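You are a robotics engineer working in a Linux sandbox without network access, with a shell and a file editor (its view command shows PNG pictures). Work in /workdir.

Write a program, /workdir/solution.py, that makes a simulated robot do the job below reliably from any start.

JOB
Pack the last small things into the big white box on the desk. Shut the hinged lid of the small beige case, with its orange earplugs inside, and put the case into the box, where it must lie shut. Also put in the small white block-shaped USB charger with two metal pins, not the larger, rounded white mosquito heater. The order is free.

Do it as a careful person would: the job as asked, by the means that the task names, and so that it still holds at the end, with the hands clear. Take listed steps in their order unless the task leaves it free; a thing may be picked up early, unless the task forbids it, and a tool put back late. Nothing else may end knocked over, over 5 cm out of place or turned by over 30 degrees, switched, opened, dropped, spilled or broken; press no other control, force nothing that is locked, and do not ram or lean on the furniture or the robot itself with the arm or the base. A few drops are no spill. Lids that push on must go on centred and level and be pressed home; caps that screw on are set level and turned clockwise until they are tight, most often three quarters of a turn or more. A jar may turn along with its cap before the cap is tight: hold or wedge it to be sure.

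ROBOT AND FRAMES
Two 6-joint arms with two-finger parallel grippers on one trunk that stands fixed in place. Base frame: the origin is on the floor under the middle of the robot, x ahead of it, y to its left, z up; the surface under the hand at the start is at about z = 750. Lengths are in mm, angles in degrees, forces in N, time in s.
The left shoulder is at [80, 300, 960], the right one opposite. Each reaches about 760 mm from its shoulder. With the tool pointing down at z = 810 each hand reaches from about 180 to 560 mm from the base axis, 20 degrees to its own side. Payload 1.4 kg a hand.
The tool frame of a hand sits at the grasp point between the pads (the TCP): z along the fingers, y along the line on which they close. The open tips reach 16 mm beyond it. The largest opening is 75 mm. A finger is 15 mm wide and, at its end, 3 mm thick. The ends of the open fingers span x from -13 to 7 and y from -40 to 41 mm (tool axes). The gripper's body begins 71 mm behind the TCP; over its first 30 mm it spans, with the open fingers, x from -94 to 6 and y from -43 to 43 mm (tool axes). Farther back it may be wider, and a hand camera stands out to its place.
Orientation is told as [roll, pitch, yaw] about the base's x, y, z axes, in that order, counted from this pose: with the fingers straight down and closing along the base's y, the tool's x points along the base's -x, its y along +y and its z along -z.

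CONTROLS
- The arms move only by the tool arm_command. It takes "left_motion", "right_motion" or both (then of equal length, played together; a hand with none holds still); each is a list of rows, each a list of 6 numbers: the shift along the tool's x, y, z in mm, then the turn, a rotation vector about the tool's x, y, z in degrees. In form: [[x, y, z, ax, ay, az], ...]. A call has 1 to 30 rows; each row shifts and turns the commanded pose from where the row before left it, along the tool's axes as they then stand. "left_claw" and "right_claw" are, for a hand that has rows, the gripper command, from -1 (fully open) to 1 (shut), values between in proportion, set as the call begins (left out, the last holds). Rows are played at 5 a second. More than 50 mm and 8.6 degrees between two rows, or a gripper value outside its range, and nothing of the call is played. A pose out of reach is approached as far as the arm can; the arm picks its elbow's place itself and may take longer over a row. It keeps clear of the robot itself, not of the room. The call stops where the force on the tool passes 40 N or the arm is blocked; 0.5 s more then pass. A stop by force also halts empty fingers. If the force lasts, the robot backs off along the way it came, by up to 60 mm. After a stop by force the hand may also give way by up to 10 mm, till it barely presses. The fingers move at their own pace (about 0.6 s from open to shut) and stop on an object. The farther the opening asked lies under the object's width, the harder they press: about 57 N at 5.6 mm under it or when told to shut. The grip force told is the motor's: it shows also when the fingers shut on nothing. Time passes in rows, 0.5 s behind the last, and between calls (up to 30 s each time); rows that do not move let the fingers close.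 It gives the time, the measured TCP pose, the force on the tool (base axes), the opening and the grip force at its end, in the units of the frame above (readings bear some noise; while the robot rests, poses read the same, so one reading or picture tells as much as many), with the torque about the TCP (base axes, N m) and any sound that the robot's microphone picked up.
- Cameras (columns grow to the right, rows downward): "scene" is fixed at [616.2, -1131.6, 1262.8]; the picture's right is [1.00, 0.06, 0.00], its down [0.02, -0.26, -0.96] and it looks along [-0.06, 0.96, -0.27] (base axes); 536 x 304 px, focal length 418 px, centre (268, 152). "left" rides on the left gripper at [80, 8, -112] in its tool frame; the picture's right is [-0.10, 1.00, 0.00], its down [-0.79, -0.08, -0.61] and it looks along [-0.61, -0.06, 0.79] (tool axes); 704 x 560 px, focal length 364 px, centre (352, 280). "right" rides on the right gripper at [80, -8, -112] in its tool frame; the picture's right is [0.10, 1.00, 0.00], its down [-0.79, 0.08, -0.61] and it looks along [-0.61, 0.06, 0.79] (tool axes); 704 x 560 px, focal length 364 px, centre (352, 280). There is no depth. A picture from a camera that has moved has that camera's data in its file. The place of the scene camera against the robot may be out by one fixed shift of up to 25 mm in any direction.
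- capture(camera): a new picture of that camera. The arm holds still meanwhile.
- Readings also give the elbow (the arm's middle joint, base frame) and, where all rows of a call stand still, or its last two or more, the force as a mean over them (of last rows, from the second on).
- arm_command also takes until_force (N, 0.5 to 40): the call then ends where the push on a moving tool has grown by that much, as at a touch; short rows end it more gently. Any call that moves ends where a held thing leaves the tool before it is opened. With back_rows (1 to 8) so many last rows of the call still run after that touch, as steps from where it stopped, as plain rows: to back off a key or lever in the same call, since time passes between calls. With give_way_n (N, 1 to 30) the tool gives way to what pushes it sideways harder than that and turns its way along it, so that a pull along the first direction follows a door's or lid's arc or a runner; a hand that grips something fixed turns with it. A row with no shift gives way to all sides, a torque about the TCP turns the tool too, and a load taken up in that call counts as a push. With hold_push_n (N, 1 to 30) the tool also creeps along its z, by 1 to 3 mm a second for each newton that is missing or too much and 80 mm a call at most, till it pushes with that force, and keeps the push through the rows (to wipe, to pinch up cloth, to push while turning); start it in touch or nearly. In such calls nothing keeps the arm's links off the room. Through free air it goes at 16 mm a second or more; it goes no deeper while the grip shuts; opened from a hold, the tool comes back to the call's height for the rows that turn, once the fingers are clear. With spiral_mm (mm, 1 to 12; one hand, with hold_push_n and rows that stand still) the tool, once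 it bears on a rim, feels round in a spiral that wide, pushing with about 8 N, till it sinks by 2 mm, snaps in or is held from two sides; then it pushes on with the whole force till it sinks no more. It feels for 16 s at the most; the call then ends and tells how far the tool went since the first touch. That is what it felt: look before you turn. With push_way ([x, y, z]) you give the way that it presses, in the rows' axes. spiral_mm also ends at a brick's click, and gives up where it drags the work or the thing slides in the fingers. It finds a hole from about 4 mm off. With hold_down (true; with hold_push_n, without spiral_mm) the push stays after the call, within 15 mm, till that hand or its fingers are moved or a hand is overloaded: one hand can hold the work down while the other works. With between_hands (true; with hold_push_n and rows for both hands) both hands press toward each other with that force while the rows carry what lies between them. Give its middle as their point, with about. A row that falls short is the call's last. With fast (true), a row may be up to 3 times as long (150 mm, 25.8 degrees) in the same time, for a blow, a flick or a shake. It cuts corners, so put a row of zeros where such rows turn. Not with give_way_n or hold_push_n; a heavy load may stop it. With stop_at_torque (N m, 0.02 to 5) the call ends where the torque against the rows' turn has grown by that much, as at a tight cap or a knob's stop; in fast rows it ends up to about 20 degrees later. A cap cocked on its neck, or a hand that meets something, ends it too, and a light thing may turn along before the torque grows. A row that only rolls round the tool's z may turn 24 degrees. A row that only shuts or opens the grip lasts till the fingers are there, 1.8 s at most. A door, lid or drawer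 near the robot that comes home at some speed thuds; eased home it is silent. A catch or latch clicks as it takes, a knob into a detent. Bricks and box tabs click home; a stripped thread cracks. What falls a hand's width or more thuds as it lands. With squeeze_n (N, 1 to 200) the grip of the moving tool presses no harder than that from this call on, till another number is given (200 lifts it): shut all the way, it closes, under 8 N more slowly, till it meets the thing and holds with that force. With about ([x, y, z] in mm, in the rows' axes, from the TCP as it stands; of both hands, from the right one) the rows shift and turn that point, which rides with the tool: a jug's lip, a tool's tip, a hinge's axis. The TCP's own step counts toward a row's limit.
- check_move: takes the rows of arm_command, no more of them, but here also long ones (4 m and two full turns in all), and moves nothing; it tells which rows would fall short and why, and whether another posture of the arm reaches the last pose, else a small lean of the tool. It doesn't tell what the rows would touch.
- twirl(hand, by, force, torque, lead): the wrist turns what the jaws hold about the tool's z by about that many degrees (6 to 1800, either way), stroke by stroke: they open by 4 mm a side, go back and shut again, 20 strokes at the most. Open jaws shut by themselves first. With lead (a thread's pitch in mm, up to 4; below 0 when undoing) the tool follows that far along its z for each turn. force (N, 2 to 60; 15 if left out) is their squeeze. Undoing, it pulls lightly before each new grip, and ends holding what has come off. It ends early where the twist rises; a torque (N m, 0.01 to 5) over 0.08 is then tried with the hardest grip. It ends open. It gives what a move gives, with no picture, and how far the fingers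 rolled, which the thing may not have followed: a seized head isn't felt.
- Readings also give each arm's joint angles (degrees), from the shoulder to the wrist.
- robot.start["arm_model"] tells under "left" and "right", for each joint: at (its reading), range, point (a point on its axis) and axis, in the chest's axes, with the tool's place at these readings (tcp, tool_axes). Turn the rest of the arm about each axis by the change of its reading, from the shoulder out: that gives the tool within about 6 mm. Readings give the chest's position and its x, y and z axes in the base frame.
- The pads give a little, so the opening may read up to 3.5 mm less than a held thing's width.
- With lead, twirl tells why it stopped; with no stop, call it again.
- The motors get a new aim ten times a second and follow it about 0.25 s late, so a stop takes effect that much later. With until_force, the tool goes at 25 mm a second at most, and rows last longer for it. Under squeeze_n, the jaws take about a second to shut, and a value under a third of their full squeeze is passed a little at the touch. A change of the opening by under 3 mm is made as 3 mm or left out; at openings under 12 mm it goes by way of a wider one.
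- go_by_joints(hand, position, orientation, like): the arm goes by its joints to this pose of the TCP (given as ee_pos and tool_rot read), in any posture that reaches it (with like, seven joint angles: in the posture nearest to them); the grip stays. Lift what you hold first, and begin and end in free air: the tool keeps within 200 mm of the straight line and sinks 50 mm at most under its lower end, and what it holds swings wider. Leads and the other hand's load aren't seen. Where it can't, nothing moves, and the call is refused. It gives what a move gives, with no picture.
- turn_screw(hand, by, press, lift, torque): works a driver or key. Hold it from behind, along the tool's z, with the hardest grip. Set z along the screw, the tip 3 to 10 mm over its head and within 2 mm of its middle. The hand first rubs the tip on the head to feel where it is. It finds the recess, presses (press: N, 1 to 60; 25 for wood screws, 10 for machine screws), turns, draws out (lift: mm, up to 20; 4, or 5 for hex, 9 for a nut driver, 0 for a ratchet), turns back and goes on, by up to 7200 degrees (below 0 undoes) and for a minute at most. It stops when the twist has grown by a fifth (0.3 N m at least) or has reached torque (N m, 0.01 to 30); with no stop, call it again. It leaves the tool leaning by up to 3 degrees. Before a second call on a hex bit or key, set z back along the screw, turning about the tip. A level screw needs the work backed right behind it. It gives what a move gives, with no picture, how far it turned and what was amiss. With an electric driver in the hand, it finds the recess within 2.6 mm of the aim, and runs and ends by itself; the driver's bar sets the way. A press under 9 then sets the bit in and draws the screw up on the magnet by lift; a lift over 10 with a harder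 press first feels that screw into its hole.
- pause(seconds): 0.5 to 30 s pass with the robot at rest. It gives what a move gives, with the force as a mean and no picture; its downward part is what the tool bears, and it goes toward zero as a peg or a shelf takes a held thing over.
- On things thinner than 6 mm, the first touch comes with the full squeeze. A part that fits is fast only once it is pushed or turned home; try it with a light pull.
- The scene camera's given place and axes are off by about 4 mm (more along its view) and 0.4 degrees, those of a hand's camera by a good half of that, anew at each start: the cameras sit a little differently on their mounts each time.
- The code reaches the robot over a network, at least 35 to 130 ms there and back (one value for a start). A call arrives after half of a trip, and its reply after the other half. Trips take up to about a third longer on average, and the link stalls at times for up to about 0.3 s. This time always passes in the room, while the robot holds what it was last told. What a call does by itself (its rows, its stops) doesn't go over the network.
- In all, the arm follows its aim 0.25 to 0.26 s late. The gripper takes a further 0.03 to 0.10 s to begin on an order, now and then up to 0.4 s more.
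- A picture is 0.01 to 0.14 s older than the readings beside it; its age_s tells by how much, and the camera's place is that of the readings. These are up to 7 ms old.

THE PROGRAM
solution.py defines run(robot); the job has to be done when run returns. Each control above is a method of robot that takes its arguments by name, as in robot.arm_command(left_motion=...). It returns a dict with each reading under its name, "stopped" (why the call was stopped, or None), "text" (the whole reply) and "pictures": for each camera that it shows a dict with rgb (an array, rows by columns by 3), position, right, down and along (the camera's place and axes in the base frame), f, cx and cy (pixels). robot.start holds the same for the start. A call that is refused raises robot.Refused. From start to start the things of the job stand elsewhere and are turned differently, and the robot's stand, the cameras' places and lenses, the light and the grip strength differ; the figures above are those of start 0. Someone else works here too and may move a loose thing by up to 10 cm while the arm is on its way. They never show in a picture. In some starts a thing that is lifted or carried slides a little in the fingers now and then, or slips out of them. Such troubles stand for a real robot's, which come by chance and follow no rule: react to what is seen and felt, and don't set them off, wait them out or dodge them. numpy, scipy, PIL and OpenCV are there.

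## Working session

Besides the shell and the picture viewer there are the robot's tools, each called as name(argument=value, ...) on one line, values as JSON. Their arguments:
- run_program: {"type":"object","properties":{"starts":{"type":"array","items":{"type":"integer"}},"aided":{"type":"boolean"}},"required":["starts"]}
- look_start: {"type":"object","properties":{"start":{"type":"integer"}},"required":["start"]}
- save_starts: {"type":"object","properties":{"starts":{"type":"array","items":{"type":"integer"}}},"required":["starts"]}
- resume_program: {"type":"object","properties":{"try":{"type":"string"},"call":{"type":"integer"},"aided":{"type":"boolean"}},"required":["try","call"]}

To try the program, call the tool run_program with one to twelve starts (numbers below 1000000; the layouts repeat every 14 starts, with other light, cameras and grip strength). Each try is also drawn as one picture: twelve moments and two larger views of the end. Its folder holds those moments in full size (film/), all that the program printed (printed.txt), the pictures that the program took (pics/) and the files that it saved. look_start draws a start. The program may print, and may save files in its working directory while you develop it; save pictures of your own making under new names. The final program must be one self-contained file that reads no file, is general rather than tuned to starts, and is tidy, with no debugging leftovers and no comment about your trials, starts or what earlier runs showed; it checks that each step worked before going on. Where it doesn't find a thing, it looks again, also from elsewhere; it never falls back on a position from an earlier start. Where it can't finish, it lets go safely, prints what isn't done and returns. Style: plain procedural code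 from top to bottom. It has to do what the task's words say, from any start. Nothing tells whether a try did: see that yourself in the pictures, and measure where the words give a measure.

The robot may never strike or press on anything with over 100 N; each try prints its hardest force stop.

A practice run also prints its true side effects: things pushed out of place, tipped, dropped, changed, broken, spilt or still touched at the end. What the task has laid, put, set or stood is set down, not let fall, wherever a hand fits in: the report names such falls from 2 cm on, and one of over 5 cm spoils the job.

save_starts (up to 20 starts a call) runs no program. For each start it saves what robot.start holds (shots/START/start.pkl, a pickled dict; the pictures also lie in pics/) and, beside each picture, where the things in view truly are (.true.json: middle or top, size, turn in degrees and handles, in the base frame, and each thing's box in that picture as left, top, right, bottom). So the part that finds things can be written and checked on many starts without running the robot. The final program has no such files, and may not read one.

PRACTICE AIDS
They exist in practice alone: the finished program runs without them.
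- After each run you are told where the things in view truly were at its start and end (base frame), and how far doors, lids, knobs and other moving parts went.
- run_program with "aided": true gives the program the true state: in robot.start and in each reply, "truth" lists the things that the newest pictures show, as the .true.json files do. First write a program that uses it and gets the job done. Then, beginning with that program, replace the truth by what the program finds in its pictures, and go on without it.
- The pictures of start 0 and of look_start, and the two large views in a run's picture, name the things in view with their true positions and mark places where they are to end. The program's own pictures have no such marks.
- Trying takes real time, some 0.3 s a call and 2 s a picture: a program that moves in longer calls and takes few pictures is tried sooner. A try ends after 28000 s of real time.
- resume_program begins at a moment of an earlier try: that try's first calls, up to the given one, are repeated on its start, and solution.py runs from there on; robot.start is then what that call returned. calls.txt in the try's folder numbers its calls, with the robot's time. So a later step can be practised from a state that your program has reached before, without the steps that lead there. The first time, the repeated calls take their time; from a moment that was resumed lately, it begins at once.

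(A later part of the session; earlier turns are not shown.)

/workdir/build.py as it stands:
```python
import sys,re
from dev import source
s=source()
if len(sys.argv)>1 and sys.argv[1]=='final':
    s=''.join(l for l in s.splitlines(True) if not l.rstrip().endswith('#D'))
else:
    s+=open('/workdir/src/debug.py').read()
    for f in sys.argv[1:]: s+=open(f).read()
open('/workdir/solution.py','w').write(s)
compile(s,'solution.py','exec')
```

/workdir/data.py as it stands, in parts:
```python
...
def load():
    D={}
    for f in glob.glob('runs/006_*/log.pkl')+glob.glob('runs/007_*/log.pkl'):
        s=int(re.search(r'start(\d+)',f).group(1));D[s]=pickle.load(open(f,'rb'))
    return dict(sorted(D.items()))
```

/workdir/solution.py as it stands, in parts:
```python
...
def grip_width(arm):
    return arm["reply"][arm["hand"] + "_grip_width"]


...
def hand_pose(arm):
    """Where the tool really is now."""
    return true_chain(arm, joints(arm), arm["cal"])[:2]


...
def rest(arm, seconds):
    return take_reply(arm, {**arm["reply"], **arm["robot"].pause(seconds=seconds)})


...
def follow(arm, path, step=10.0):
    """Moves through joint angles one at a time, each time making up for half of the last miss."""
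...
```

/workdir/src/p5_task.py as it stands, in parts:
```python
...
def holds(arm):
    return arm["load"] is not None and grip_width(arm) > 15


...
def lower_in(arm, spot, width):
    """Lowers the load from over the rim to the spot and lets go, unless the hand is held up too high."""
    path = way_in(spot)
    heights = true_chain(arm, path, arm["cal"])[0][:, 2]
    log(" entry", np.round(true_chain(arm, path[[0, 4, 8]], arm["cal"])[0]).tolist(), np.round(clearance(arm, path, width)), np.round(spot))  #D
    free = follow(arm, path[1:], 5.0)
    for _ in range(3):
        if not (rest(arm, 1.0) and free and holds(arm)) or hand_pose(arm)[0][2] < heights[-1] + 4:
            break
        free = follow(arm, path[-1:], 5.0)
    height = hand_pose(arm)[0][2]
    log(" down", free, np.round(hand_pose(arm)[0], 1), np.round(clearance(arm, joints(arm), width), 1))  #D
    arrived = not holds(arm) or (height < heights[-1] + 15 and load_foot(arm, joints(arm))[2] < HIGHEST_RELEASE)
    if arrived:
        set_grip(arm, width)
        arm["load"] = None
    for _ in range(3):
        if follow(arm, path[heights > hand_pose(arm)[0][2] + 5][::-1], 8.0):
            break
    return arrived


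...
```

View /workdir/m.png

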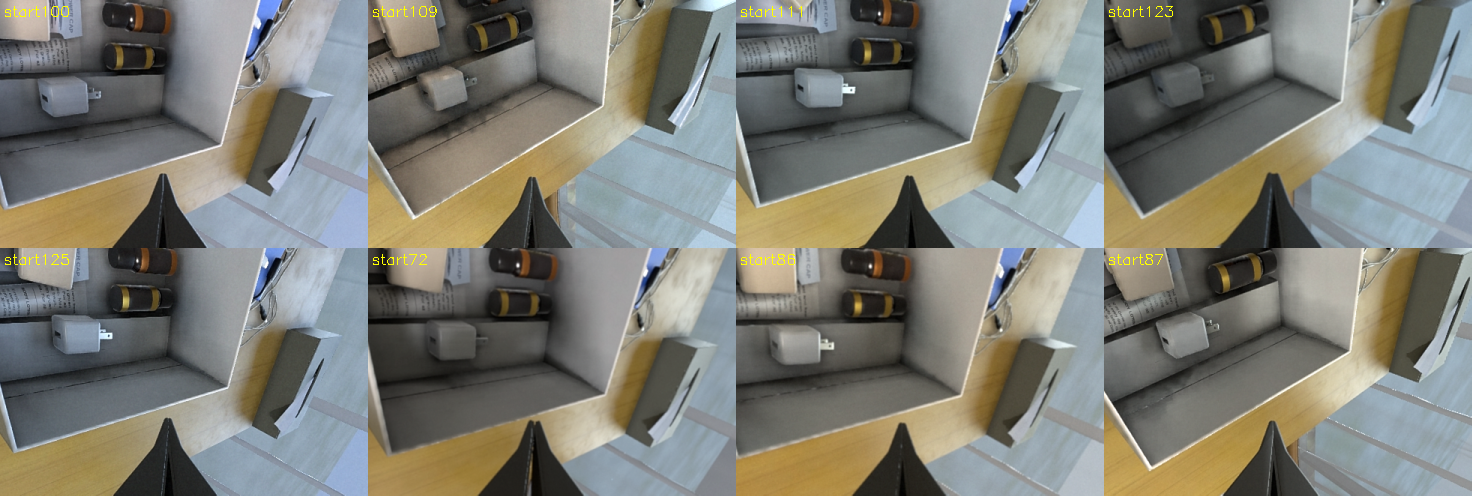

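```bash
cd /workdir && python3 - <<'E'
import glob,pickle,numpy as np
f=[]
for d in glob.glob('runs/03[1345]_*')+glob.glob('runs/022_*'):
    st,D=pickle.load(open(d+'/dump.pkl','rb'))
    for i,x in enumerate(D):
        if x[0]=='move':
            w,g=x[3][x[1]+'_grip_width'],x[3][x[1]+'_grip_force']
            if w>15 and g>0.6: f.append((g,w,d,i+1))
f.sort();print(len(f));print(f[:12]);print(f[-2:])
E
python3 - <<'E'
p='/workdir/src/p5_task.py';s=open(p).read()
a='''    return arm["load"] is not None and grip_width(arm) > 15
'''
b='''    return arm["load"] is not None and grip_width(arm) > 15 and arm["reply"][arm["hand"] + "_grip_force"] > 5
'''
assert a in s;s=s.replace(a,b)
a='''    for _ in range(3):
        if not (rest(arm, 1.0) and free and holds(arm)) or hand_pose(arm)[0][2] < heights[-1] + 4:
            break
        free = follow(arm, path[-1:], 5.0)
'''
b='''    if rest(arm, 1.0) and free and holds(arm) and hand_pose(arm)[0][2] > heights[-1] + 4:
        follow(arm, path[-1:], 5.0)
        rest(arm, 1.0)
'''
assert a in s;s=s.replace(a,b)
open(p,'w').write(s)
E
python3 build.py && grep -n "def holds" -A2 solution.py
```

```text
1665
[(26.5, 52.5, 'runs/033_start654321', 60), (26.5, 52.5, 'runs/033_start654321', 65), (26.6, 52.5, 'runs/033_start654321', 50), (26.6, 52.5, 'runs/033_start654321', 54), (26.6, 52.5, 'runs/033_start654321', 57), (26.6, 52.5, 'runs/033_start654321', 59), (26.7, 52.5, 'runs/033_start654321', 62), (26.7, 52.5, 'runs/033_start654321', 64), (26.8, 52.5, 'runs/033_start654321', 67), (26.8, 53.3, 'runs/022_start31', 102), (26.9, 52.5, 'runs/033_start654321', 58), (26.9, 52.5, 'runs/033_start654321', 63)]
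[(37.4, 27.4, 'runs/033_start77777', 102), (37.4, 27.6, 'runs/022_start34', 36)]
962:def holds(arm):
963-    return arm["load"] is not None and grip_width(arm) > 15 and arm["reply"][arm["hand"] + "_grip_force"] > 5
964-
```

run_program(starts=[114,128,142,139,137,129,126,127,130,131,132,134])

```text
start 114: the program ran to its end; ended at 210 s after 122 calls; force stops 0; side effects: none; picture: runs/038_start114/film.png
truly, at the start (base frame, mm): earplug case lid middle [508.0, 50.0, 785.0], turned to 100.0 degrees (shut 0.0, open 115.0); beige earplug case middle [480.0, 50.0, 757.0], turned -90.0 degrees; big white box middle [736.0, -13.0, 812.0], turned -91.0 degrees; white usb charger middle [500.0, -130.0, 763.0], turned -89.0 degrees; orange earplug middle [474.0, 50.0, 759.0], turned 0.0 degrees; orange earplug middle [486.0, 50.0, 759.0], turned -179.0 degrees; white carton of cotton pads middle [668.0, 122.0, 762.0], turned -91.0 degrees; pale pouch with a shower cap middle [686.0, -49.0, 759.0]; flat white carton of floss middle [733.0, 121.0, 758.0], turned -91.0 degrees; thick white supply flex middle [614.0, 612.0, 738.0]; slim white toothbrush carton middle [739.0, 53.0, 762.0], turned -91.0 degrees; cap of the shampoo tube middle [722.0, 21.0, 767.0], turned -92.0 degrees
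truly, at the end (base frame, mm): earplug case lid middle [684.0, -60.0, 780.0], turned to -0.0 degrees (shut 0.0, open 115.0); beige earplug case middle [684.0, -58.0, 770.0], turned -90.0 degrees; big white box middle [736.0, -13.0, 812.0], turned -91.0 degrees; white carton of cotton pads middle [668.0, 122.0, 762.0], turned -91.0 degrees; orange earplug middle [695.0, -67.0, 769.0], turned -168.0 degrees; orange earplug middle [689.0, -55.0, 772.0], turned 154.0 degrees; flat white carton of floss middle [733.0, 121.0, 758.0], turned -91.0 degrees; pale pouch with a shower cap middle [686.0, -49.0, 760.0]; thick white supply flex middle [614.0, 612.0, 738.0]; slim white toothbrush carton middle [739.0, 53.0, 762.0], turned -91.0 degrees; cap of the shampoo tube middle [722.0, 21.0, 767.0], turned -92.0 degrees
truly, parts that move: earplug case lid turns from 0 (shut) to 115 (open) degrees: 100 at the start, -0 to 100 on the way, -0 at the end
The charger and the shut case are in the box.

start 128: the program ran to its end; ended at 232 s after 125 calls; force stops 1, the hardest at 40 N; side effects: none; picture: runs/038_start128/film.png
truly, at the start (base frame, mm): earplug case lid middle [508.0, 50.0, 785.0], turned to 100.0 degrees (shut 0.0, open 115.0); beige earplug case middle [480.0, 50.0, 757.0], turned -90.0 degrees; big white box middle [736.0, -13.0, 812.0], turned -91.0 degrees; white usb charger middle [500.0, -130.0, 763.0], turned -89.0 degrees; orange earplug middle [474.0, 50.0, 759.0], turned 0.0 degrees; orange earplug middle [486.0, 50.0, 759.0], turned -179.0 degrees; broad white shoe cloth carton middle [735.0, -136.0, 762.0], turned -91.0 degrees; thick white supply flex middle [614.0, 612.0, 738.0]
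truly, at the end (base frame, mm): earplug case lid middle [698.0, -61.0, 780.0], turned to -0.0 degrees (shut 0.0, open 115.0); beige earplug case middle [699.0, -58.0, 770.0], turned -90.0 degrees; big white box middle [736.0, -13.0, 812.0], turned -91.0 degrees; white usb charger middle [710.0, -123.0, 785.0], turned 125.0 degrees; orange earplug middle [691.0, -67.0, 769.0], turned 14.0 degrees; broad white shoe cloth carton middle [735.0, -136.0, 762.0], turned -91.0 degrees; orange earplug middle [705.0, -67.0, 769.0], turned -179.0 degrees; thick white supply flex middle [614.0, 612.0, 738.0]
truly, parts that move: earplug case lid turns from 0 (shut) to 115 (open) degrees: 100 at the start, -0 to 100 on the way, -0 at the end; red switch of the socket block turns from -12 (shut) to 12 (open) degrees: -12 at the start, -12 to -12 on the way, -12 at the end
t98 stopped in row 11 (right hand): the force on the tool passed its limit at 40 N (the readings are from after the stop); the commanded pose is now the m
The charger and the shut case are in the box.

start 142: the program ran to its end; ended at 205 s after 119 calls; force stops 1, the hardest at 40 N; side effects: none; picture: runs/038_start142/film.png
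truly, at the start (base frame, mm): earplug case lid middle [508.0, 50.0, 785.0], turned to 100.0 degrees (shut 0.0, open 115.0); beige earplug case middle [480.0, 50.0, 757.0], turned -90.0 degrees; big white box middle [736.0, -13.0, 812.0], turned -91.0 degrees; white usb charger middle [500.0, -130.0, 763.0], turned -89.0 degrees; orange earplug middle [474.0, 50.0, 759.0], turned 0.0 degrees; orange earplug middle [486.0, 50.0, 759.0], turned -179.0 degrees; white carton of cotton pads middle [668.0, 122.0, 762.0], turned -91.0 degrees; flat white carton of floss middle [733.0, 121.0, 758.0], turned -91.0 degrees; thick white supply flex middle [614.0, 612.0, 738.0]
truly, at the end (base frame, mm): earplug case lid middle [680.0, -61.0, 783.0], turned to -0.0 degrees (shut 0.0, open 115.0); beige earplug case middle [679.0, -62.0, 773.0], turned -93.0 degrees; big white box middle [734.0, -13.0, 812.0], turned -92.0 degrees; white carton of cotton pads middle [667.0, 122.0, 762.0], turned -92.0 degrees; orange earplug middle [689.0, -69.0, 774.0], turned 38.0 degrees; orange earplug middle [686.0, -54.0, 773.0], turned 161.0 degrees; flat white carton of floss middle [732.0, 121.0, 758.0], turned -92.0 degrees; thick white supply flex middle [614.0, 612.0, 738.0]
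truly, parts that move: earplug case lid turns from 0 (shut) to 115 (open) degrees: 100 at the start, -0 to 100 on the way, -0 at the end
t106 stopped in row 5 (right hand): the force on the tool passed its limit at 40 N (the readings are from after the stop); the commanded pose is now the me
The charger and the shut case are in the box.

start 139: the program ran to its end; ended at 218 s after 120 calls; force stops 0; side effects: beige earplug case was let fall 3 cm into its place; picture: runs/038_start139/film.png
truly, at the start (base frame, mm): earplug case lid middle [508.0, 50.0, 785.0], turned to 100.0 degrees (shut 0.0, open 115.0); beige earplug case middle [480.0, 50.0, 757.0], turned -90.0 degrees; big white box middle [736.0, -13.0, 812.0], turned -91.0 degrees; white usb charger middle [500.0, -130.0, 763.0], turned -89.0 degrees; orange earplug middle [474.0, 50.0, 759.0], turned 0.0 degrees; orange earplug middle [486.0, 50.0, 759.0], turned -179.0 degrees; cap of the body lotion tube middle [637.0, -95.0, 767.0], turned -91.0 degrees; white tube of body lotion middle [690.0, -95.0, 760.0], turned -91.0 degrees; broad white shoe cloth carton middle [735.0, -136.0, 762.0], turned -91.0 degrees; pale pouch with a shower cap middle [686.0, -49.0, 759.0]; thick white supply flex middle [614.0, 612.0, 738.0]
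truly, at the end (base frame, mm): earplug case lid middle [705.0, -59.0, 782.0], turned to -0.0 degrees (shut 0.0, open 115.0); beige earplug case middle [707.0, -57.0, 772.0], turned -86.0 degrees; big white box middle [736.0, -13.0, 812.0], turned -91.0 degrees; white usb charger middle [719.0, -118.0, 785.0], turned 104.0 degrees; cap of the body lotion tube middle [637.0, -95.0, 767.0], turned -91.0 degrees; white tube of body lotion middle [690.0, -95.0, 760.0], turned -91.0 degrees; broad white shoe cloth carton middle [735.0, -136.0, 762.0], turned -91.0 degrees; orange earplug middle [703.0, -66.0, 771.0], turned -29.0 degrees; orange earplug middle [696.0, -56.0, 772.0], turned -123.0 degrees; pale pouch with a shower cap middle [688.0, -49.0, 760.0]; thick white supply flex middle [614.0, 612.0, 738.0]
truly, parts that move: earplug case lid turns from 0 (shut) to 115 (open) degrees: 100 at the start, -0 to 100 on the way, -0 at the end; red switch of the socket block turns from -12 (shut) to 12 (open) degrees: -12 at the start, -12 to -12 on the way, -12 at the end
The charger and the shut case are in the box.

start 137: the program ran to its end; ended at 234 s after 120 calls; force stops 0; side effects: beige earplug case was let fall 3 cm into its place; picture: runs/038_start137/film.png
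truly, at the start (base frame, mm): earplug case lid middle [508.0, 50.0, 785.0], turned to 100.0 degrees (shut 0.0, open 115.0); beige earplug case middle [480.0, 50.0, 757.0], turned -90.0 degrees; big white box middle [736.0, -13.0, 812.0], turned -91.0 degrees; white usb charger middle [500.0, -130.0, 763.0], turned -89.0 degrees; orange earplug middle [474.0, 50.0, 759.0], turned 0.0 degrees; orange earplug middle [486.0, 50.0, 759.0], turned -179.0 degrees; white carton of cotton pads middle [668.0, 122.0, 762.0], turned -91.0 degrees; pale pouch with a shower cap middle [686.0, -49.0, 759.0]; flat white carton of floss middle [733.0, 121.0, 758.0], turned -91.0 degrees; thick white supply flex middle [614.0, 612.0, 738.0]; slim white toothbrush carton middle [739.0, 53.0, 762.0], turned -91.0 degrees; cap of the shampoo tube middle [722.0, 21.0, 767.0], turned -92.0 degrees
truly, at the end (base frame, mm): earplug case lid middle [696.0, -56.0, 782.0], turned to -0.0 degrees (shut 0.0, open 115.0); beige earplug case middle [698.0, -56.0, 771.0], turned -109.0 degrees; big white box middle [736.0, -13.0, 812.0], turned -91.0 degrees; white carton of cotton pads middle [668.0, 122.0, 762.0], turned -91.0 degrees; orange earplug middle [689.0, -62.0, 772.0], turned -50.0 degrees; flat white carton of floss middle [733.0, 121.0, 758.0], turned -91.0 degrees; orange earplug middle [689.0, -47.0, 772.0], turned -169.0 degrees; pale pouch with a shower cap middle [686.0, -49.0, 759.0]; thick white supply flex middle [614.0, 612.0, 738.0]; slim white toothbrush carton middle [739.0, 53.0, 762.0], turned -91.0 degrees; cap of the shampoo tube middle [722.0, 21.0, 767.0], turned -92.0 degrees
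truly, parts that move: earplug case lid turns from 0 (shut) to 115 (open) degrees: 100 at the start, -0 to 100 on the way, -0 at the end; red switch of the socket block turns from -12 (shut) to 12 (open) degrees: -12 at the start, -12 to -12 on the way, -12 at the end
The charger and the shut case are in the box.

start 129: the program ran to its end; ended at 221 s after 119 calls; force stops 0; side effects: none; picture: runs/038_start129/film.png
truly, at the start (base frame, mm): earplug case lid middle [508.0, 50.0, 785.0], turned to 100.0 degrees (shut 0.0, open 115.0); beige earplug case middle [480.0, 50.0, 757.0], turned -90.0 degrees; big white box middle [736.0, -13.0, 812.0], turned -91.0 degrees; white usb charger middle [500.0, -130.0, 763.0], turned -89.0 degrees; orange earplug middle [474.0, 50.0, 759.0], turned 0.0 degrees; orange earplug middle [486.0, 50.0, 759.0], turned -179.0 degrees; cap of the body lotion tube middle [637.0, -95.0, 767.0], turned -91.0 degrees; white tube of body lotion middle [690.0, -95.0, 760.0], turned -91.0 degrees; broad white shoe cloth carton middle [735.0, -136.0, 762.0], turned -91.0 degrees; pale pouch with a shower cap middle [686.0, -49.0, 759.0]; thick white supply flex middle [614.0, 612.0, 738.0]
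truly, at the end (base frame, mm): earplug case lid middle [699.0, -61.0, 782.0], turned to -0.0 degrees (shut 0.0, open 115.0); beige earplug case middle [701.0, -58.0, 772.0], turned -90.0 degrees; big white box middle [736.0, -13.0, 812.0], turned -91.0 degrees; white usb charger middle [724.0, -124.0, 785.0], turned 120.0 degrees; cap of the body lotion tube middle [637.0, -95.0, 767.0], turned -91.0 degrees; white tube of body lotion middle [690.0, -95.0, 760.0], turned -91.0 degrees; broad white shoe cloth carton middle [735.0, -136.0, 762.0], turned -91.0 degrees; orange earplug middle [696.0, -67.0, 770.0], turned 10.0 degrees; orange earplug middle [690.0, -58.0, 772.0], turned -115.0 degrees; pale pouch with a shower cap middle [684.0, -48.0, 760.0]; thick white supply flex middle [614.0, 612.0, 738.0]
truly, parts that move: earplug case lid turns from 0 (shut) to 115 (open) degrees: 100 at the start, -0 to 100 on the way, -0 at the end; red switch of the socket block turns from -12 (shut) to 12 (open) degrees: -12 at the start, -12 to -12 on the way, -12 at the end
The charger and the shut case are in the box.

start 126: the program ran to its end; ended at 212 s after 118 calls; force stops 0; side effects: none; picture: runs/038_start126/film.png
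truly, at the start (base frame, mm): earplug case lid middle [508.0, 0.0, 785.0], turned to 100.0 degrees (shut 0.0, open 115.0); beige earplug case middle [480.0, 0.0, 757.0], turned -90.0 degrees; big white box middle [736.0, -63.0, 812.0], turned -91.0 degrees; white usb charger middle [500.0, -180.0, 763.0], turned -89.0 degrees; cap of the body lotion tube middle [637.0, -145.0, 767.0], turned -91.0 degrees; orange earplug middle [474.0, 0.0, 759.0], turned 0.0 degrees; orange earplug middle [486.0, 0.0, 759.0], turned -179.0 degrees; white tube of body lotion middle [690.0, -145.0, 760.0], turned -91.0 degrees; thick white supply flex middle [614.0, 562.0, 738.0]; pale pouch with a shower cap middle [686.0, -99.0, 759.0]; broad white shoe cloth carton middle [735.0, -186.0, 762.0], turned -91.0 degrees; cap of the hair oil bottle middle [776.0, -110.0, 765.0], turned -92.0 degrees; brown bottle of toner middle [801.0, -146.0, 765.0], turned 89.0 degrees
truly, at the end (base frame, mm): earplug case lid middle [688.0, -106.0, 781.0], turned to -0.0 degrees (shut 0.0, open 115.0); beige earplug case middle [688.0, -105.0, 771.0], turned -89.0 degrees; big white box middle [736.0, -63.0, 812.0], turned -91.0 degrees; white usb charger middle [714.0, -172.0, 785.0], turned 117.0 degrees; cap of the body lotion tube middle [637.0, -145.0, 767.0], turned -91.0 degrees; white tube of body lotion middle [690.0, -145.0, 760.0], turned -91.0 degrees; orange earplug middle [685.0, -114.0, 771.0], turned 6.0 degrees; orange earplug middle [678.0, -98.0, 773.0], turned -4.0 degrees; thick white supply flex middle [614.0, 562.0, 738.0]; pale pouch with a shower cap middle [685.0, -99.0, 760.0]; broad white shoe cloth carton middle [735.0, -186.0, 762.0], turned -91.0 degrees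; cap of the hair oil bottle middle [776.0, -110.0, 765.0], turned -92.0 degrees; brown bottle of toner middle [801.0, -146.0, 765.0], turned 89.0 degrees
truly, parts that move: earplug case lid turns from 0 (shut) to 115 (open) degrees: 100 at the start, -0 to 100 on the way, -0 at the end
The charger and the shut case are in the box.

start 127: the program ran to its end; ended at 221 s after 121 calls; force stops 0; side effects: none; picture: runs/038_start127/film.png
truly, at the start (base frame, mm): earplug case lid middle [508.0, 50.0, 785.0], turned to 100.0 degrees (shut 0.0, open 115.0); beige earplug case middle [480.0, 50.0, 757.0], turned -90.0 degrees; big white box middle [736.0, -13.0, 812.0], turned -91.0 degrees; white usb charger middle [500.0, -130.0, 763.0], turned -89.0 degrees; orange earplug middle [474.0, 50.0, 759.0], turned 0.0 degrees; orange earplug middle [486.0, 50.0, 759.0], turned -179.0 degrees; white carton of cotton pads middle [668.0, 122.0, 762.0], turned -91.0 degrees; flat white carton of floss middle [733.0, 121.0, 758.0], turned -91.0 degrees; thick white supply flex middle [614.0, 612.0, 738.0]; slim white toothbrush carton middle [739.0, 53.0, 762.0], turned -91.0 degrees; cap of the shampoo tube middle [722.0, 21.0, 767.0], turned -92.0 degrees
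truly, at the end (base frame, mm): earplug case lid middle [689.0, -57.0, 781.0], turned to -0.0 degrees (shut 0.0, open 115.0); beige earplug case middle [691.0, -56.0, 771.0], turned -89.0 degrees; big white box middle [736.0, -13.0, 812.0], turned -91.0 degrees; white carton of cotton pads middle [668.0, 122.0, 762.0], turned -91.0 degrees; orange earplug middle [680.0, -58.0, 771.0], turned -12.0 degrees; orange earplug middle [690.0, -65.0, 771.0], turned 60.0 degrees; flat white carton of floss middle [733.0, 121.0, 758.0], turned -91.0 degrees; thick white supply flex middle [614.0, 612.0, 738.0]; slim white toothbrush carton middle [739.0, 53.0, 762.0], turned -91.0 degrees; cap of the shampoo tube middle [722.0, 21.0, 767.0], turned -92.0 degrees
truly, parts that move: earplug case lid turns from 0 (shut) to 115 (open) degrees: 100 at the start, -0 to 100 on the way, -0 at the end; red switch of the socket block turns from -12 (shut) to 12 (open) degrees: -12 at the start, -12 to -12 on the way, -12 at the end
The charger and the shut case are in the box.

start 130: the program ran to its end; ended at 236 s after 123 calls; force stops 0; side effects: none; picture: runs/038_start130/film.png
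truly, at the start (base frame, mm): earplug case lid middle [508.0, 50.0, 785.0], turned to 100.0 degrees (shut 0.0, open 115.0); beige earplug case middle [480.0, 50.0, 757.0], turned -90.0 degrees; big white box middle [736.0, -13.0, 812.0], turned -91.0 degrees; white usb charger middle [500.0, -130.0, 763.0], turned -89.0 degrees; orange earplug middle [474.0, 50.0, 759.0], turned 0.0 degrees; orange earplug middle [486.0, 50.0, 759.0], turned -179.0 degrees; white carton of cotton pads middle [668.0, 122.0, 762.0], turned -91.0 degrees; flat white carton of floss middle [733.0, 121.0, 758.0], turned -91.0 degrees; pale pouch with a shower cap middle [686.0, -49.0, 759.0]; thick white supply flex middle [614.0, 612.0, 738.0]; slim white toothbrush carton middle [739.0, 53.0, 762.0], turned -91.0 degrees; cap of the shampoo tube middle [722.0, 21.0, 767.0], turned -92.0 degrees
truly, at the end (base frame, mm): earplug case lid middle [697.0, -60.0, 782.0], turned to -0.0 degrees (shut 0.0, open 115.0); beige earplug case middle [699.0, -57.0, 772.0], turned -87.0 degrees; big white box middle [736.0, -13.0, 812.0], turned -91.0 degrees; white carton of cotton pads middle [668.0, 122.0, 762.0], turned -91.0 degrees; orange earplug middle [688.0, -64.0, 770.0], turned -16.0 degrees; orange earplug middle [697.0, -66.0, 771.0], turned 60.0 degrees; pale pouch with a shower cap middle [685.0, -49.0, 760.0]; flat white carton of floss middle [733.0, 121.0, 758.0], turned -91.0 degrees; thick white supply flex middle [614.0, 612.0, 738.0]; slim white toothbrush carton middle [739.0, 53.0, 762.0], turned -91.0 degrees; cap of the shampoo tube middle [722.0, 21.0, 767.0], turned -92.0 degrees
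truly, parts that move: earplug case lid turns from 0 (shut) to 115 (open) degrees: 100 at the start, -0 to 100 on the way, -0 at the end
The charger and the shut case are in the box.

start 131: the program ran to its end; ended at 224 s after 120 calls; force stops 0; side effects: none; picture: runs/038_start131/film.png
truly, at the start (base frame, mm): earplug case lid middle [508.0, 50.0, 785.0], turned to 100.0 degrees (shut 0.0, open 115.0); beige earplug case middle [480.0, 50.0, 757.0], turned -90.0 degrees; big white box middle [736.0, -13.0, 812.0], turned -91.0 degrees; white usb charger middle [500.0, -130.0, 763.0], turned -89.0 degrees; orange earplug middle [474.0, 50.0, 759.0], turned 0.0 degrees; orange earplug middle [486.0, 50.0, 759.0], turned -179.0 degrees; thick white supply flex middle [614.0, 612.0, 738.0]
truly, at the end (base frame, mm): earplug case lid middle [690.0, -59.0, 781.0], turned to -0.0 degrees (shut 0.0, open 115.0); beige earplug case middle [691.0, -57.0, 771.0], turned -88.0 degrees; big white box middle [736.0, -13.0, 812.0], turned -91.0 degrees; orange earplug middle [680.0, -58.0, 771.0], turned -113.0 degrees; orange earplug middle [688.0, -66.0, 770.0], turned 59.0 degrees; thick white supply flex middle [614.0, 612.0, 738.0]
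truly, parts that move: earplug case lid turns from 0 (shut) to 115 (open) degrees: 100 at the start, -0 to 100 on the way, -0 at the end; red switch of the socket block turns from -12 (shut) to 12 (open) degrees: -12 at the start, -12 to -12 on the way, -12 at the end
The charger and the shut case are in the box.

start 132: the program ran to its end; ended at 313 s after 157 calls; force stops 0; side effects: earplug case was dropped, not set down; beige earplug case was let fall 6 cm into its place; picture: runs/038_start132/film.png
truly, at the start (base frame, mm): earplug case lid middle [508.0, 50.0, 785.0], turned to 100.0 degrees (shut 0.0, open 115.0); beige earplug case middle [480.0, 50.0, 757.0], turned -90.0 degrees; big white box middle [736.0, -13.0, 812.0], turned -91.0 degrees; white usb charger middle [500.0, -130.0, 763.0], turned -89.0 degrees; orange earplug middle [474.0, 50.0, 759.0], turned 0.0 degrees; orange earplug middle [486.0, 50.0, 759.0], turned -179.0 degrees; thick white supply flex middle [614.0, 612.0, 738.0]
truly, at the end (base frame, mm): earplug case lid middle [596.0, 69.0, 772.0], turned to 0.0 degrees (shut 0.0, open 115.0); beige earplug case middle [588.0, 63.0, 770.0], turned -53.0 degrees; big white box middle [736.0, -13.0, 812.0], turned -91.0 degrees; white usb charger middle [708.0, -117.0, 785.0], turned 103.0 degrees; broad white shoe cloth carton middle [735.0, -136.0, 762.0], turned -91.0 degrees; thick white supply flex middle [614.0, 612.0, 738.0]
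truly, parts that move: earplug case lid turns from 0 (shut) to 115 (open) degrees: 100 at the start, -0 to 100 on the way, 0 at the end; red switch of the socket block turns from -12 (shut) to 12 (open) degrees: -12 at the start, -12 to -12 on the way, -12 at the end
t104 stopped in row 5 (right hand): the held thing left the tool; the commanded pose is now the measured one
Not done: the case was not found

start 134: the program ran to its end; ended at 234 s after 118 calls; force stops 0; side effects: none; picture: runs/038_start134/film.png
truly, at the start (base frame, mm): earplug case lid middle [508.0, 50.0, 785.0], turned to 100.0 degrees (shut 0.0, open 115.0); beige earplug case middle [480.0, 50.0, 757.0], turned -90.0 degrees; big white box middle [736.0, -13.0, 812.0], turned -91.0 degrees; white usb charger middle [500.0, -130.0, 763.0], turned -89.0 degrees; orange earplug middle [474.0, 50.0, 759.0], turned 0.0 degrees; orange earplug middle [486.0, 50.0, 759.0], turned -179.0 degrees; white carton of cotton pads middle [668.0, 122.0, 762.0], turned -91.0 degrees; flat white carton of floss middle [733.0, 121.0, 758.0], turned -91.0 degrees; pale pouch with a shower cap middle [686.0, -49.0, 759.0]; thick white supply flex middle [614.0, 612.0, 738.0]; slim white toothbrush carton middle [739.0, 53.0, 762.0], turned -91.0 degrees; cap of the shampoo tube middle [722.0, 21.0, 767.0], turned -92.0 degrees
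truly, at the end (base frame, mm): earplug case lid middle [697.0, -58.0, 781.0], turned to -0.0 degrees (shut 0.0, open 115.0); beige earplug case middle [698.0, -56.0, 771.0], turned -83.0 degrees; big white box middle [736.0, -13.0, 812.0], turned -91.0 degrees; white carton of cotton pads middle [668.0, 122.0, 762.0], turned -91.0 degrees; orange earplug middle [687.0, -58.0, 771.0], turned -12.0 degrees; orange earplug middle [696.0, -65.0, 770.0], turned 14.0 degrees; flat white carton of floss middle [733.0, 121.0, 758.0], turned -91.0 degrees; pale pouch with a shower cap middle [686.0, -48.0, 760.0]; thick white supply flex middle [614.0, 612.0, 738.0]; slim white toothbrush carton middle [739.0, 53.0, 762.0], turned -91.0 degrees; cap of the shampoo tube middle [722.0, 21.0, 767.0], turned -92.0 degrees
truly, parts that move: earplug case lid turns from 0 (shut) to 115 (open) degrees: 100 at the start, -0 to 100 on the way, -0 at the end; red switch of the socket block turns from -12 (shut) to 12 (open) degrees: -12 at the start, -12 to -12 on the way, -12 at the end
The charger and the shut case are in the box.
```

```bash
cd /workdir && python3 sm.py 038; grep -n "grip plan" runs/038_start132/log.txt; sed -n '/grip plan/,$p' runs/038_start132/log.txt | cut -c1-230 | head -150
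```

```text
start114 t209 lid2 grip3 entry2  | | news ['1372 0', '2376 0']
start126 t211 lid2 grip3 entry2  | | news ['872 0', '1400 0']
start127 t220 lid2 grip3 entry2  | | news ['928 0', '1996 0']
start128 t232 lid2 grip3 entry2  | 55:the force on the tool passed | news ['1684 0', '2120 0']
start129 t220 lid2 grip3 entry2  | | news ['1752 0', '1952 0']
start130 t235 lid2 grip3 entry2  | | news ['2844 0', '2292 0']
start131 t223 lid2 grip3 entry2  | | news ['672 0', '1504 0']
start132 t312 lid2 grip3 entry1  | 50:the held thing left the tool | news ['216 0', '1284 0']
start134 t234 lid2 grip3 entry2  | | news ['2012 0', '1948 0']
start137 t234 lid2 grip3 entry2  | | news ['2704 0', '2104 0']
start139 t218 lid2 grip3 entry2  | | news ['3312 0', '1924 0']
start142 t205 lid2 grip3 entry2  | 64:the force on the tool passed | news ['1744 0', '2032 0']
125: grip plan 180.0 50.0 0.0 10.0 3.3 20.0
126: grip plan 180.0 50.0 0.0 10.0 3.3 20.0
134: grip plan 180.0 50.0 0.0 10.0 3.3 20.0
365: grip plan 0.0 50.0 0.0 0.0 0.0 26.0
366: grip plan 0.0 50.0 0.0 0.0 0.0 26.0
373: grip plan 0.0 50.0 0.0 0.0 0.0 26.0
 grip plan 180.0 50.0 0.0 10.0 3.3 20.0
 grip plan 180.0 50.0 0.0 10.0 3.3 20.0
 travel hop [0. 0.] 9.0 39.0 [475.  47. 827.]
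   >43 t90 [472.9  46.4 825.2] F [4. 4. 0.] w 75.0 0.0   
  box 2.0 of 3.5
  cost 28.2 -> 29.5 [729.3 -16.4  -1.2] 1 13
  blob [479.  47.] [('case', 0.66, 0.34), ('case', 0.65, 0.29), ('case', 0.65, 0.29), ('case', 0.58, 0.17)]
   @44 LOOK True {}
 still there [ 0.3  0.3  0.6 -1.3  0.6] 0.68
 grip plan 180.0 50.0 0.0 10.0 3.3 20.0
 travel hop [0. 0.] 22.0 52.0 [475.  47. 801.]
   >45 t92 [474.2  46.2 798.9] F [0. 1. 2.] w 75.0 0.0   
  settle [-0.5 -1.  -2.1] 2.1 [ 0.1 -0.1 -0.1 -0.   0.2 -0. ] [ 1.  1.  1. -1.  1.  1.] [0. 0. 0. 0. 0. 0.]
   >46 t94 [473.8  46.8 768. ] F [-0. -1.  3.] w 75.0 0.1   
  settle [-0.9 -0.5 -1. ] 1.0 [ 0.  -0.   0.  -0.3  0.2  0. ] [ 1.  1.  1. -1.  1.  1.] [0. 0. 0. 0. 0. 0.]
   >47 t96 [474.1  47.2 767.1] F [-2. -4.  1.] w 53.2 35.2   
   >48 t98 [474.1  47.2 767.1] F [-3. -3.  0.] w 53.2 35.7   
   >49 t100 [475.5  47.8 825.3] F [ 0.  1. -3.] w 52.6 34.5   
  spot [693. -54. 781.] [ 22.  78.  32.  19. 100.  21.   0.] -0.0
 travel hop [0. 0.] 18.0 48.0 [575. -63. 968.]
   >50 t104 [545.6 -10.1 909.8] F [-4. -3. -1.] w 0.0 13.9   stopped in row 5 (right hand): the held thing left the tool; the commanded pose is now the measured one
 travel hop [0. 0.] 32.0 62.0 [ 380. -100.  980.]
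   >51 t106 [380.9 -97.9 980.9] F [2. 1. 0.] w 0.0 13.6   
  box 2.4 of 4.1
  cost 29.5 -> 30.3 [729.5 -16.2  -1.1] 1 14
  blob [ 497. -138.] [('char', 0.73, 0.89), ('char', 0.72, 0.89), ('char', 0.72, 0.89), ('case', 0.72, 0.69)]
   @52 LOOK True {'charger': ('char', array([ 496.4, -140.9,   91.1,    0. ,    0.1]), 0.89)}
 travel hop [0. 0.] 146.0 176.0 [380.  50. 970.]
   >53 t110 [380.5  48.7 970.9] F [-2. -1. -1.] w 0.0 13.7   
  box 2.2 of 3.5
  cost 30.3 -> 32.8 [729.  -16.7  -1.2] 1 15
  blob [ 504. -128.] [('upri', 0.58, 0.36), ('char', 0.61, 0.34), ('char', 0.63, 0.3), ('char', 0.63, 0.23)]
   @54 LOOK True {}
 travel hop [0. 0.] 146.0 176.0 [440.  20. 970.]
   >55 t113 [441.8  21.8 968.1] F [1. 2. 2.] w 0.0 13.7   
  box 2.5 of 4.0
  cost 32.8 -> 35.4 [728.1 -17.4  -1.3] 1 16
   @56 LOOK True {}
 travel hop [0. 0.] 139.0 169.0 [ 380. -330.  980.]
   >57 t118 [ 379.1 -330.6  977.9] F [ 4. -1.  1.] w 0.0 13.8   
  box 3.8 of 5.7
  cost 35.4 -> 41.8 [727.5 -16.4  -1.2] 1 17
  blob [ 493. -140.] [('char', 0.86, 1.0), ('char', 0.82, 1.0), ('char', 0.81, 1.0), ('case', 0.72, 0.55)]
  blob [ 561. -497.] [('char', 0.79, 0.59), ('upri', 0.75, 0.45), ('upri', 0.75, 0.45), ('upri', 0.72, 0.45)]
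   @58 LOOK True {'charger': ('char', array([ 492.5, -142.5,   91.2,    0. ,    0.2]), 1.0)}
 travel hop [0. 0.] 87.0 117.0 [ 300. -150.  960.]
   >59 t121 [ 301.5 -151.1  963.5] F [2. 0. 2.] w 0.0 13.5   
  box 1.3 of 1.7
  blob [ 547. -414.] []
   @60 LOOK False {}
 travel hop [0. 0.] 89.0 119.0 [ 450. -120. 1000.]
   >61 t124 [ 450.9 -121.3  996.4] F [-2. -2. -1.] w 0.0 14.2   
  box 3.7 of 6.7
  cost 41.8 -> 42.8 [727.6 -16.4  -1.2] 1 18
  blob [ 567. -404.] []
   @62 LOOK True {}
 travel hop [0. 0.] 154.0 184.0 [440.  10. 990.]
   >63 t127 [440.1   9.  988.8] F [-3. -6. -2.] w 0.0 13.7   
  box 4.2 of 7.0
  cost 42.8 -> 44.0 [727.4 -16.4  -1.2] 1 19
  blob [ 500. -140.] [('char', 0.73, 0.53), ('char', 0.72, 0.53), ('char', 0.72, 0.53), ('upri', 0.68, 0.47)]
   @64 LOOK True {}
 travel hop [0. 0.] 115.0 145.0 [500. -60. 990.]
   >65 t131 [500.4 -61.2 988.8] F [5. 3. 2.] w 0.0 13.6   
  box 3.4 of 5.0
  cost 44.0 -> 46.2 [727.4 -16.5  -1.3] 1 20
  blob [ 493. -138.] [('char', 0.75, 0.9), ('char', 0.73, 0.9), ('char', 0.71, 0.9), ('upri', 0.7, 0.5)]
  blob [ 585. -410.] [('case', 0.62, 0.48), ('case', 0.66, 0.43), ('char', 0.56, 0.42), ('case', 0.65, 0.42)]
  blob [ 577. -410.] [('case', 0.57, 0.51), ('case', 0.6, 0.45), ('case', 0.6, 0.42), ('char', 0.66, 0.4)]
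  blob [ 577. -409.] [('char', 0.61, 0.35), ('char', 0.59, 0.35), ('char', 0.6, 0.29)]
   @66 LOOK True {'charger': ('char', array([ 491.9, -140.9,   91. ,    0. ,    2.1]), 0.9)}
 travel hop [0. 0.] 107.0 137.0 [500. -90. 980.]
   >67 t135 [499.6 -91.  979.2] F [5. 2. 1.] w 0.0 13.8   
  box 4.1 of 7.0
  cost 46.2 -> 46.9 [727.5 -16.4  -1.2] 1 21
   @68 LOOK True {}
 travel hop [0. 0.] 107.0 137.0 [ 480. -200.  990.]
   >69 t140 [ 479.8 -199.1  991. ] F [3. 2. 1.] w 0.0 13.1   
  box 4.8 of 6.3
  cost 46.9 -> 49.0 [727.4 -16.2  -1.2] 1 22
  blob [ 494. -140.] [('char', 0.82, 1.0), ('char', 0.79, 1.0), ('char', 0.76, 1.0), ('upri', 0.7, 0.69)]
   @70 LOOK True {'charger': ('char', array([ 494. , -141.5,   91.2,   -0. ,    0.1]), 1.0)}
 travel hop [0. 0.] 133.0 163.0 [ 450. -300.  990.]
   >71 t144 [ 449.8 -299.6  991.3] F [3. 0. 1.] w 0.0 14.3   
  box 3.4 of 6.6
  cost 49.0 -> 49.9 [727.9 -16.2  -1.2] 1 23
  blob [580.  77.] [('upri', 0.68, 0.64), ('upri', 0.7, 0.62), ('case', 0.82, 0.58), ('upri', 0.68, 0.56)]
  blob [ 494. -139.] [('char', 0.88, 1.0), ('char', 0.85, 1.0), ('char', 0.8, 1.0), ('upri', 0.79, 0.64)]
   @72 LOOK True {'charger': ('char', array([ 492.5, -141.7,   91.4,    0. ,    2. ]), 1.0)}
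 travel hop [0. 0.] 170.0 200.0 [ 400. -220. 1000.]
   >73 t148 [ 397.7 -222.3  998.5] F [ 0. -1. -2.] w 0.0 13.8   
  box 2.8 of 4.8
  cost 49.9 -> 52.0 [727.8 -16.3  -1.2] 1 24
  blob [ 493. -137.] [('char', 0.82, 1.0), ('char', 0.8, 1.0), ('char', 0.78, 1.0), ('case', 0.7, 0.63)]
  blob [ 562. -469.] [('case', 0.68, 0.51), ('char', 0.83, 0.42), ('char', 0.81, 0.42), ('case', 0.67, 0.34)]
   @74 LOOK True {'charger': ('char', array([ 492.9, -139.2,   91.2,    0. ,    0.3]), 1.0)}
 travel hop [0. 0.] 51.0 81.0 [658. -50. 957.]
   >75 t154 [661.7 -51.7 956.8] F [2. 1. 1.] w 0.0 13.7   
  box 2.4 of 3.0
  cost 52.0 -> 55.4 [728.3 -15.7  -1.1] 1 25
  blob [575.  77.] [('upri', 0.76, 0.53), ('upri', 0.76, 0.53), ('char', 0.76, 0.49), ('case', 0.71, 0.49)]
   @76 LOOK True {}
 news 216 0
 travel hop [-3.  0.] 18.0 48.0 [ 390. -301.  884.]
   >77 t161 [ 387.9 -301.7  884. ] F [-0.  0.  3.] w 74.6 0.1   
 travel hop [0. 0.] 101.0 131.0 [ 450.  120. 1000.]
   >78 t163 [448.9 121.2 999.5] F [ 0.  1. -2.] w 0.0 46.0   
  box 4.3 of 6.5
  cost 0.0 -> 0.6 [735.8 -11.6  -1.1] 1 0
  blob [586.  70.] [('char', 0.83, 0.44), ('char', 0.81, 0.44), ('char', 0.81, 0.44), ('upri', 0.75, 0.41)]
  blob [ 504. -136.] [('char', 0.7, 0.53), ('char', 0.7, 0.5), ('upri', 0.66, 0.34), ('upri', 0.67, 0.3)]
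  blob [ 508. -139.] []
   @79 LOOK True {}
 travel hop [0. 0.] 165.0 195.0 [440. -10. 990.]
   >80 t167 [440.2  -8.4 989.3] F [-4.  5. -3.] w 0.0 45.8   
  box 4.9 of 7.0
  cost 0.6 -> 1.1 [732.5 -12.7  -1.3] 1 1
  blob [ 498. -135.] [('char', 0.75, 0.69), ('char', 0.75, 0.69), ('char', 0.72, 0.69), ('upri', 0.66, 0.56)]
  blob [ 502. -136.] [('char', 0.63, 0.69), ('char', 0.62, 0.69), ('char', 0.61, 0.59), ('upri', 0.58, 0.53)]
   @81 LOOK True {'charger': ('char', array([ 497.3, -137.3,   90.5,    0. ,    0. ]), 0.69)}
 travel hop [0. 0.] 120.0 150.0 [500.  60. 990.]
   >82 t171 [499.3  58.2 987.3] F [ 3. -1. -0.] w 0.0 46.2   
  box 4.3 of 5.0
  cost 1.1 -> 1.7 [735.4 -13.   -1.6] 1 2
  blob [590.  69.] [('char', 0.76, 0.7), ('char', 0.75, 0.7), ('upri', 0.64, 0.59), ('case', 0.81, 0.58)]
   @83 LOOK True {'charger': ('char', array([591.1,  73.5, 124.1,   0. ,   0. ]), 0.7)}
 travel hop [0. 0.] 116.0 146.0 [500.  90. 980.]
   >84 t174 [499.3  89.6 980.2] F [ 4. -2.  2.] w 0.0 46.1   
  box 5.3 of 7.0
  cost 1.7 -> 3.7 [735.6 -13.4  -1.7] 1 3
   @85 LOOK True {}
 travel hop [0. 0.] 117.0 147.0 [480. 200. 990.]
   >86 t178 [479.7 199.5 989.6] F [ 3. -2.  0.] w 0.0 45.9   
  box 4.2 of 6.1
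  cost 3.7 -> 7.3 [735.1 -12.5  -2.2] 1 4
   @87 LOOK True {}
 travel hop [0. 0.] 151.0 181.0 [450. 300. 990.]
   >88 t182 [448.2 299.1 990.4] F [4. 0. 1.] w 0.0 46.3   
  box 3.9 of 5.9
  cost 7.3 -> 9.8 [734.7 -17.7  -2.2] 1 5
  blob [585.  69.] [('upri', 0.85, 0.69), ('upri', 0.88, 0.62), ('upri', 0.8, 0.61), ('char', 0.78, 0.53)]
  blob [ 498. -144.] [('char', 0.91, 0.76), ('char', 0.84, 0.75), ('upri', 0.85, 0.57), ('char', 0.85, 0.53)]
  blob [797. 369.] []
   @89 LOOK True {}
 travel hop [0. 0.] 170.0 200.0 [ 400.  220. 1000.]
   >90 t187 [399.2 220.  999.7] F [ 3. -0. -0.] w 0.0 46.1   
  box 3.2 of 4.0
  cost 9.8 -> 11.8 [736.2 -16.8  -1.9] 1 6
  blob [586.  67.] [('upri', 0.79, 0.47), ('char', 0.79, 0.44), ('upri', 0.8, 0.44), ('char', 0.78, 0.42)]
  blob [ 500. -141.] [('char', 0.82, 0.79), ('char', 0.81, 0.79), ('char', 0.79, 0.79), ('case', 0.73, 0.57)]
```

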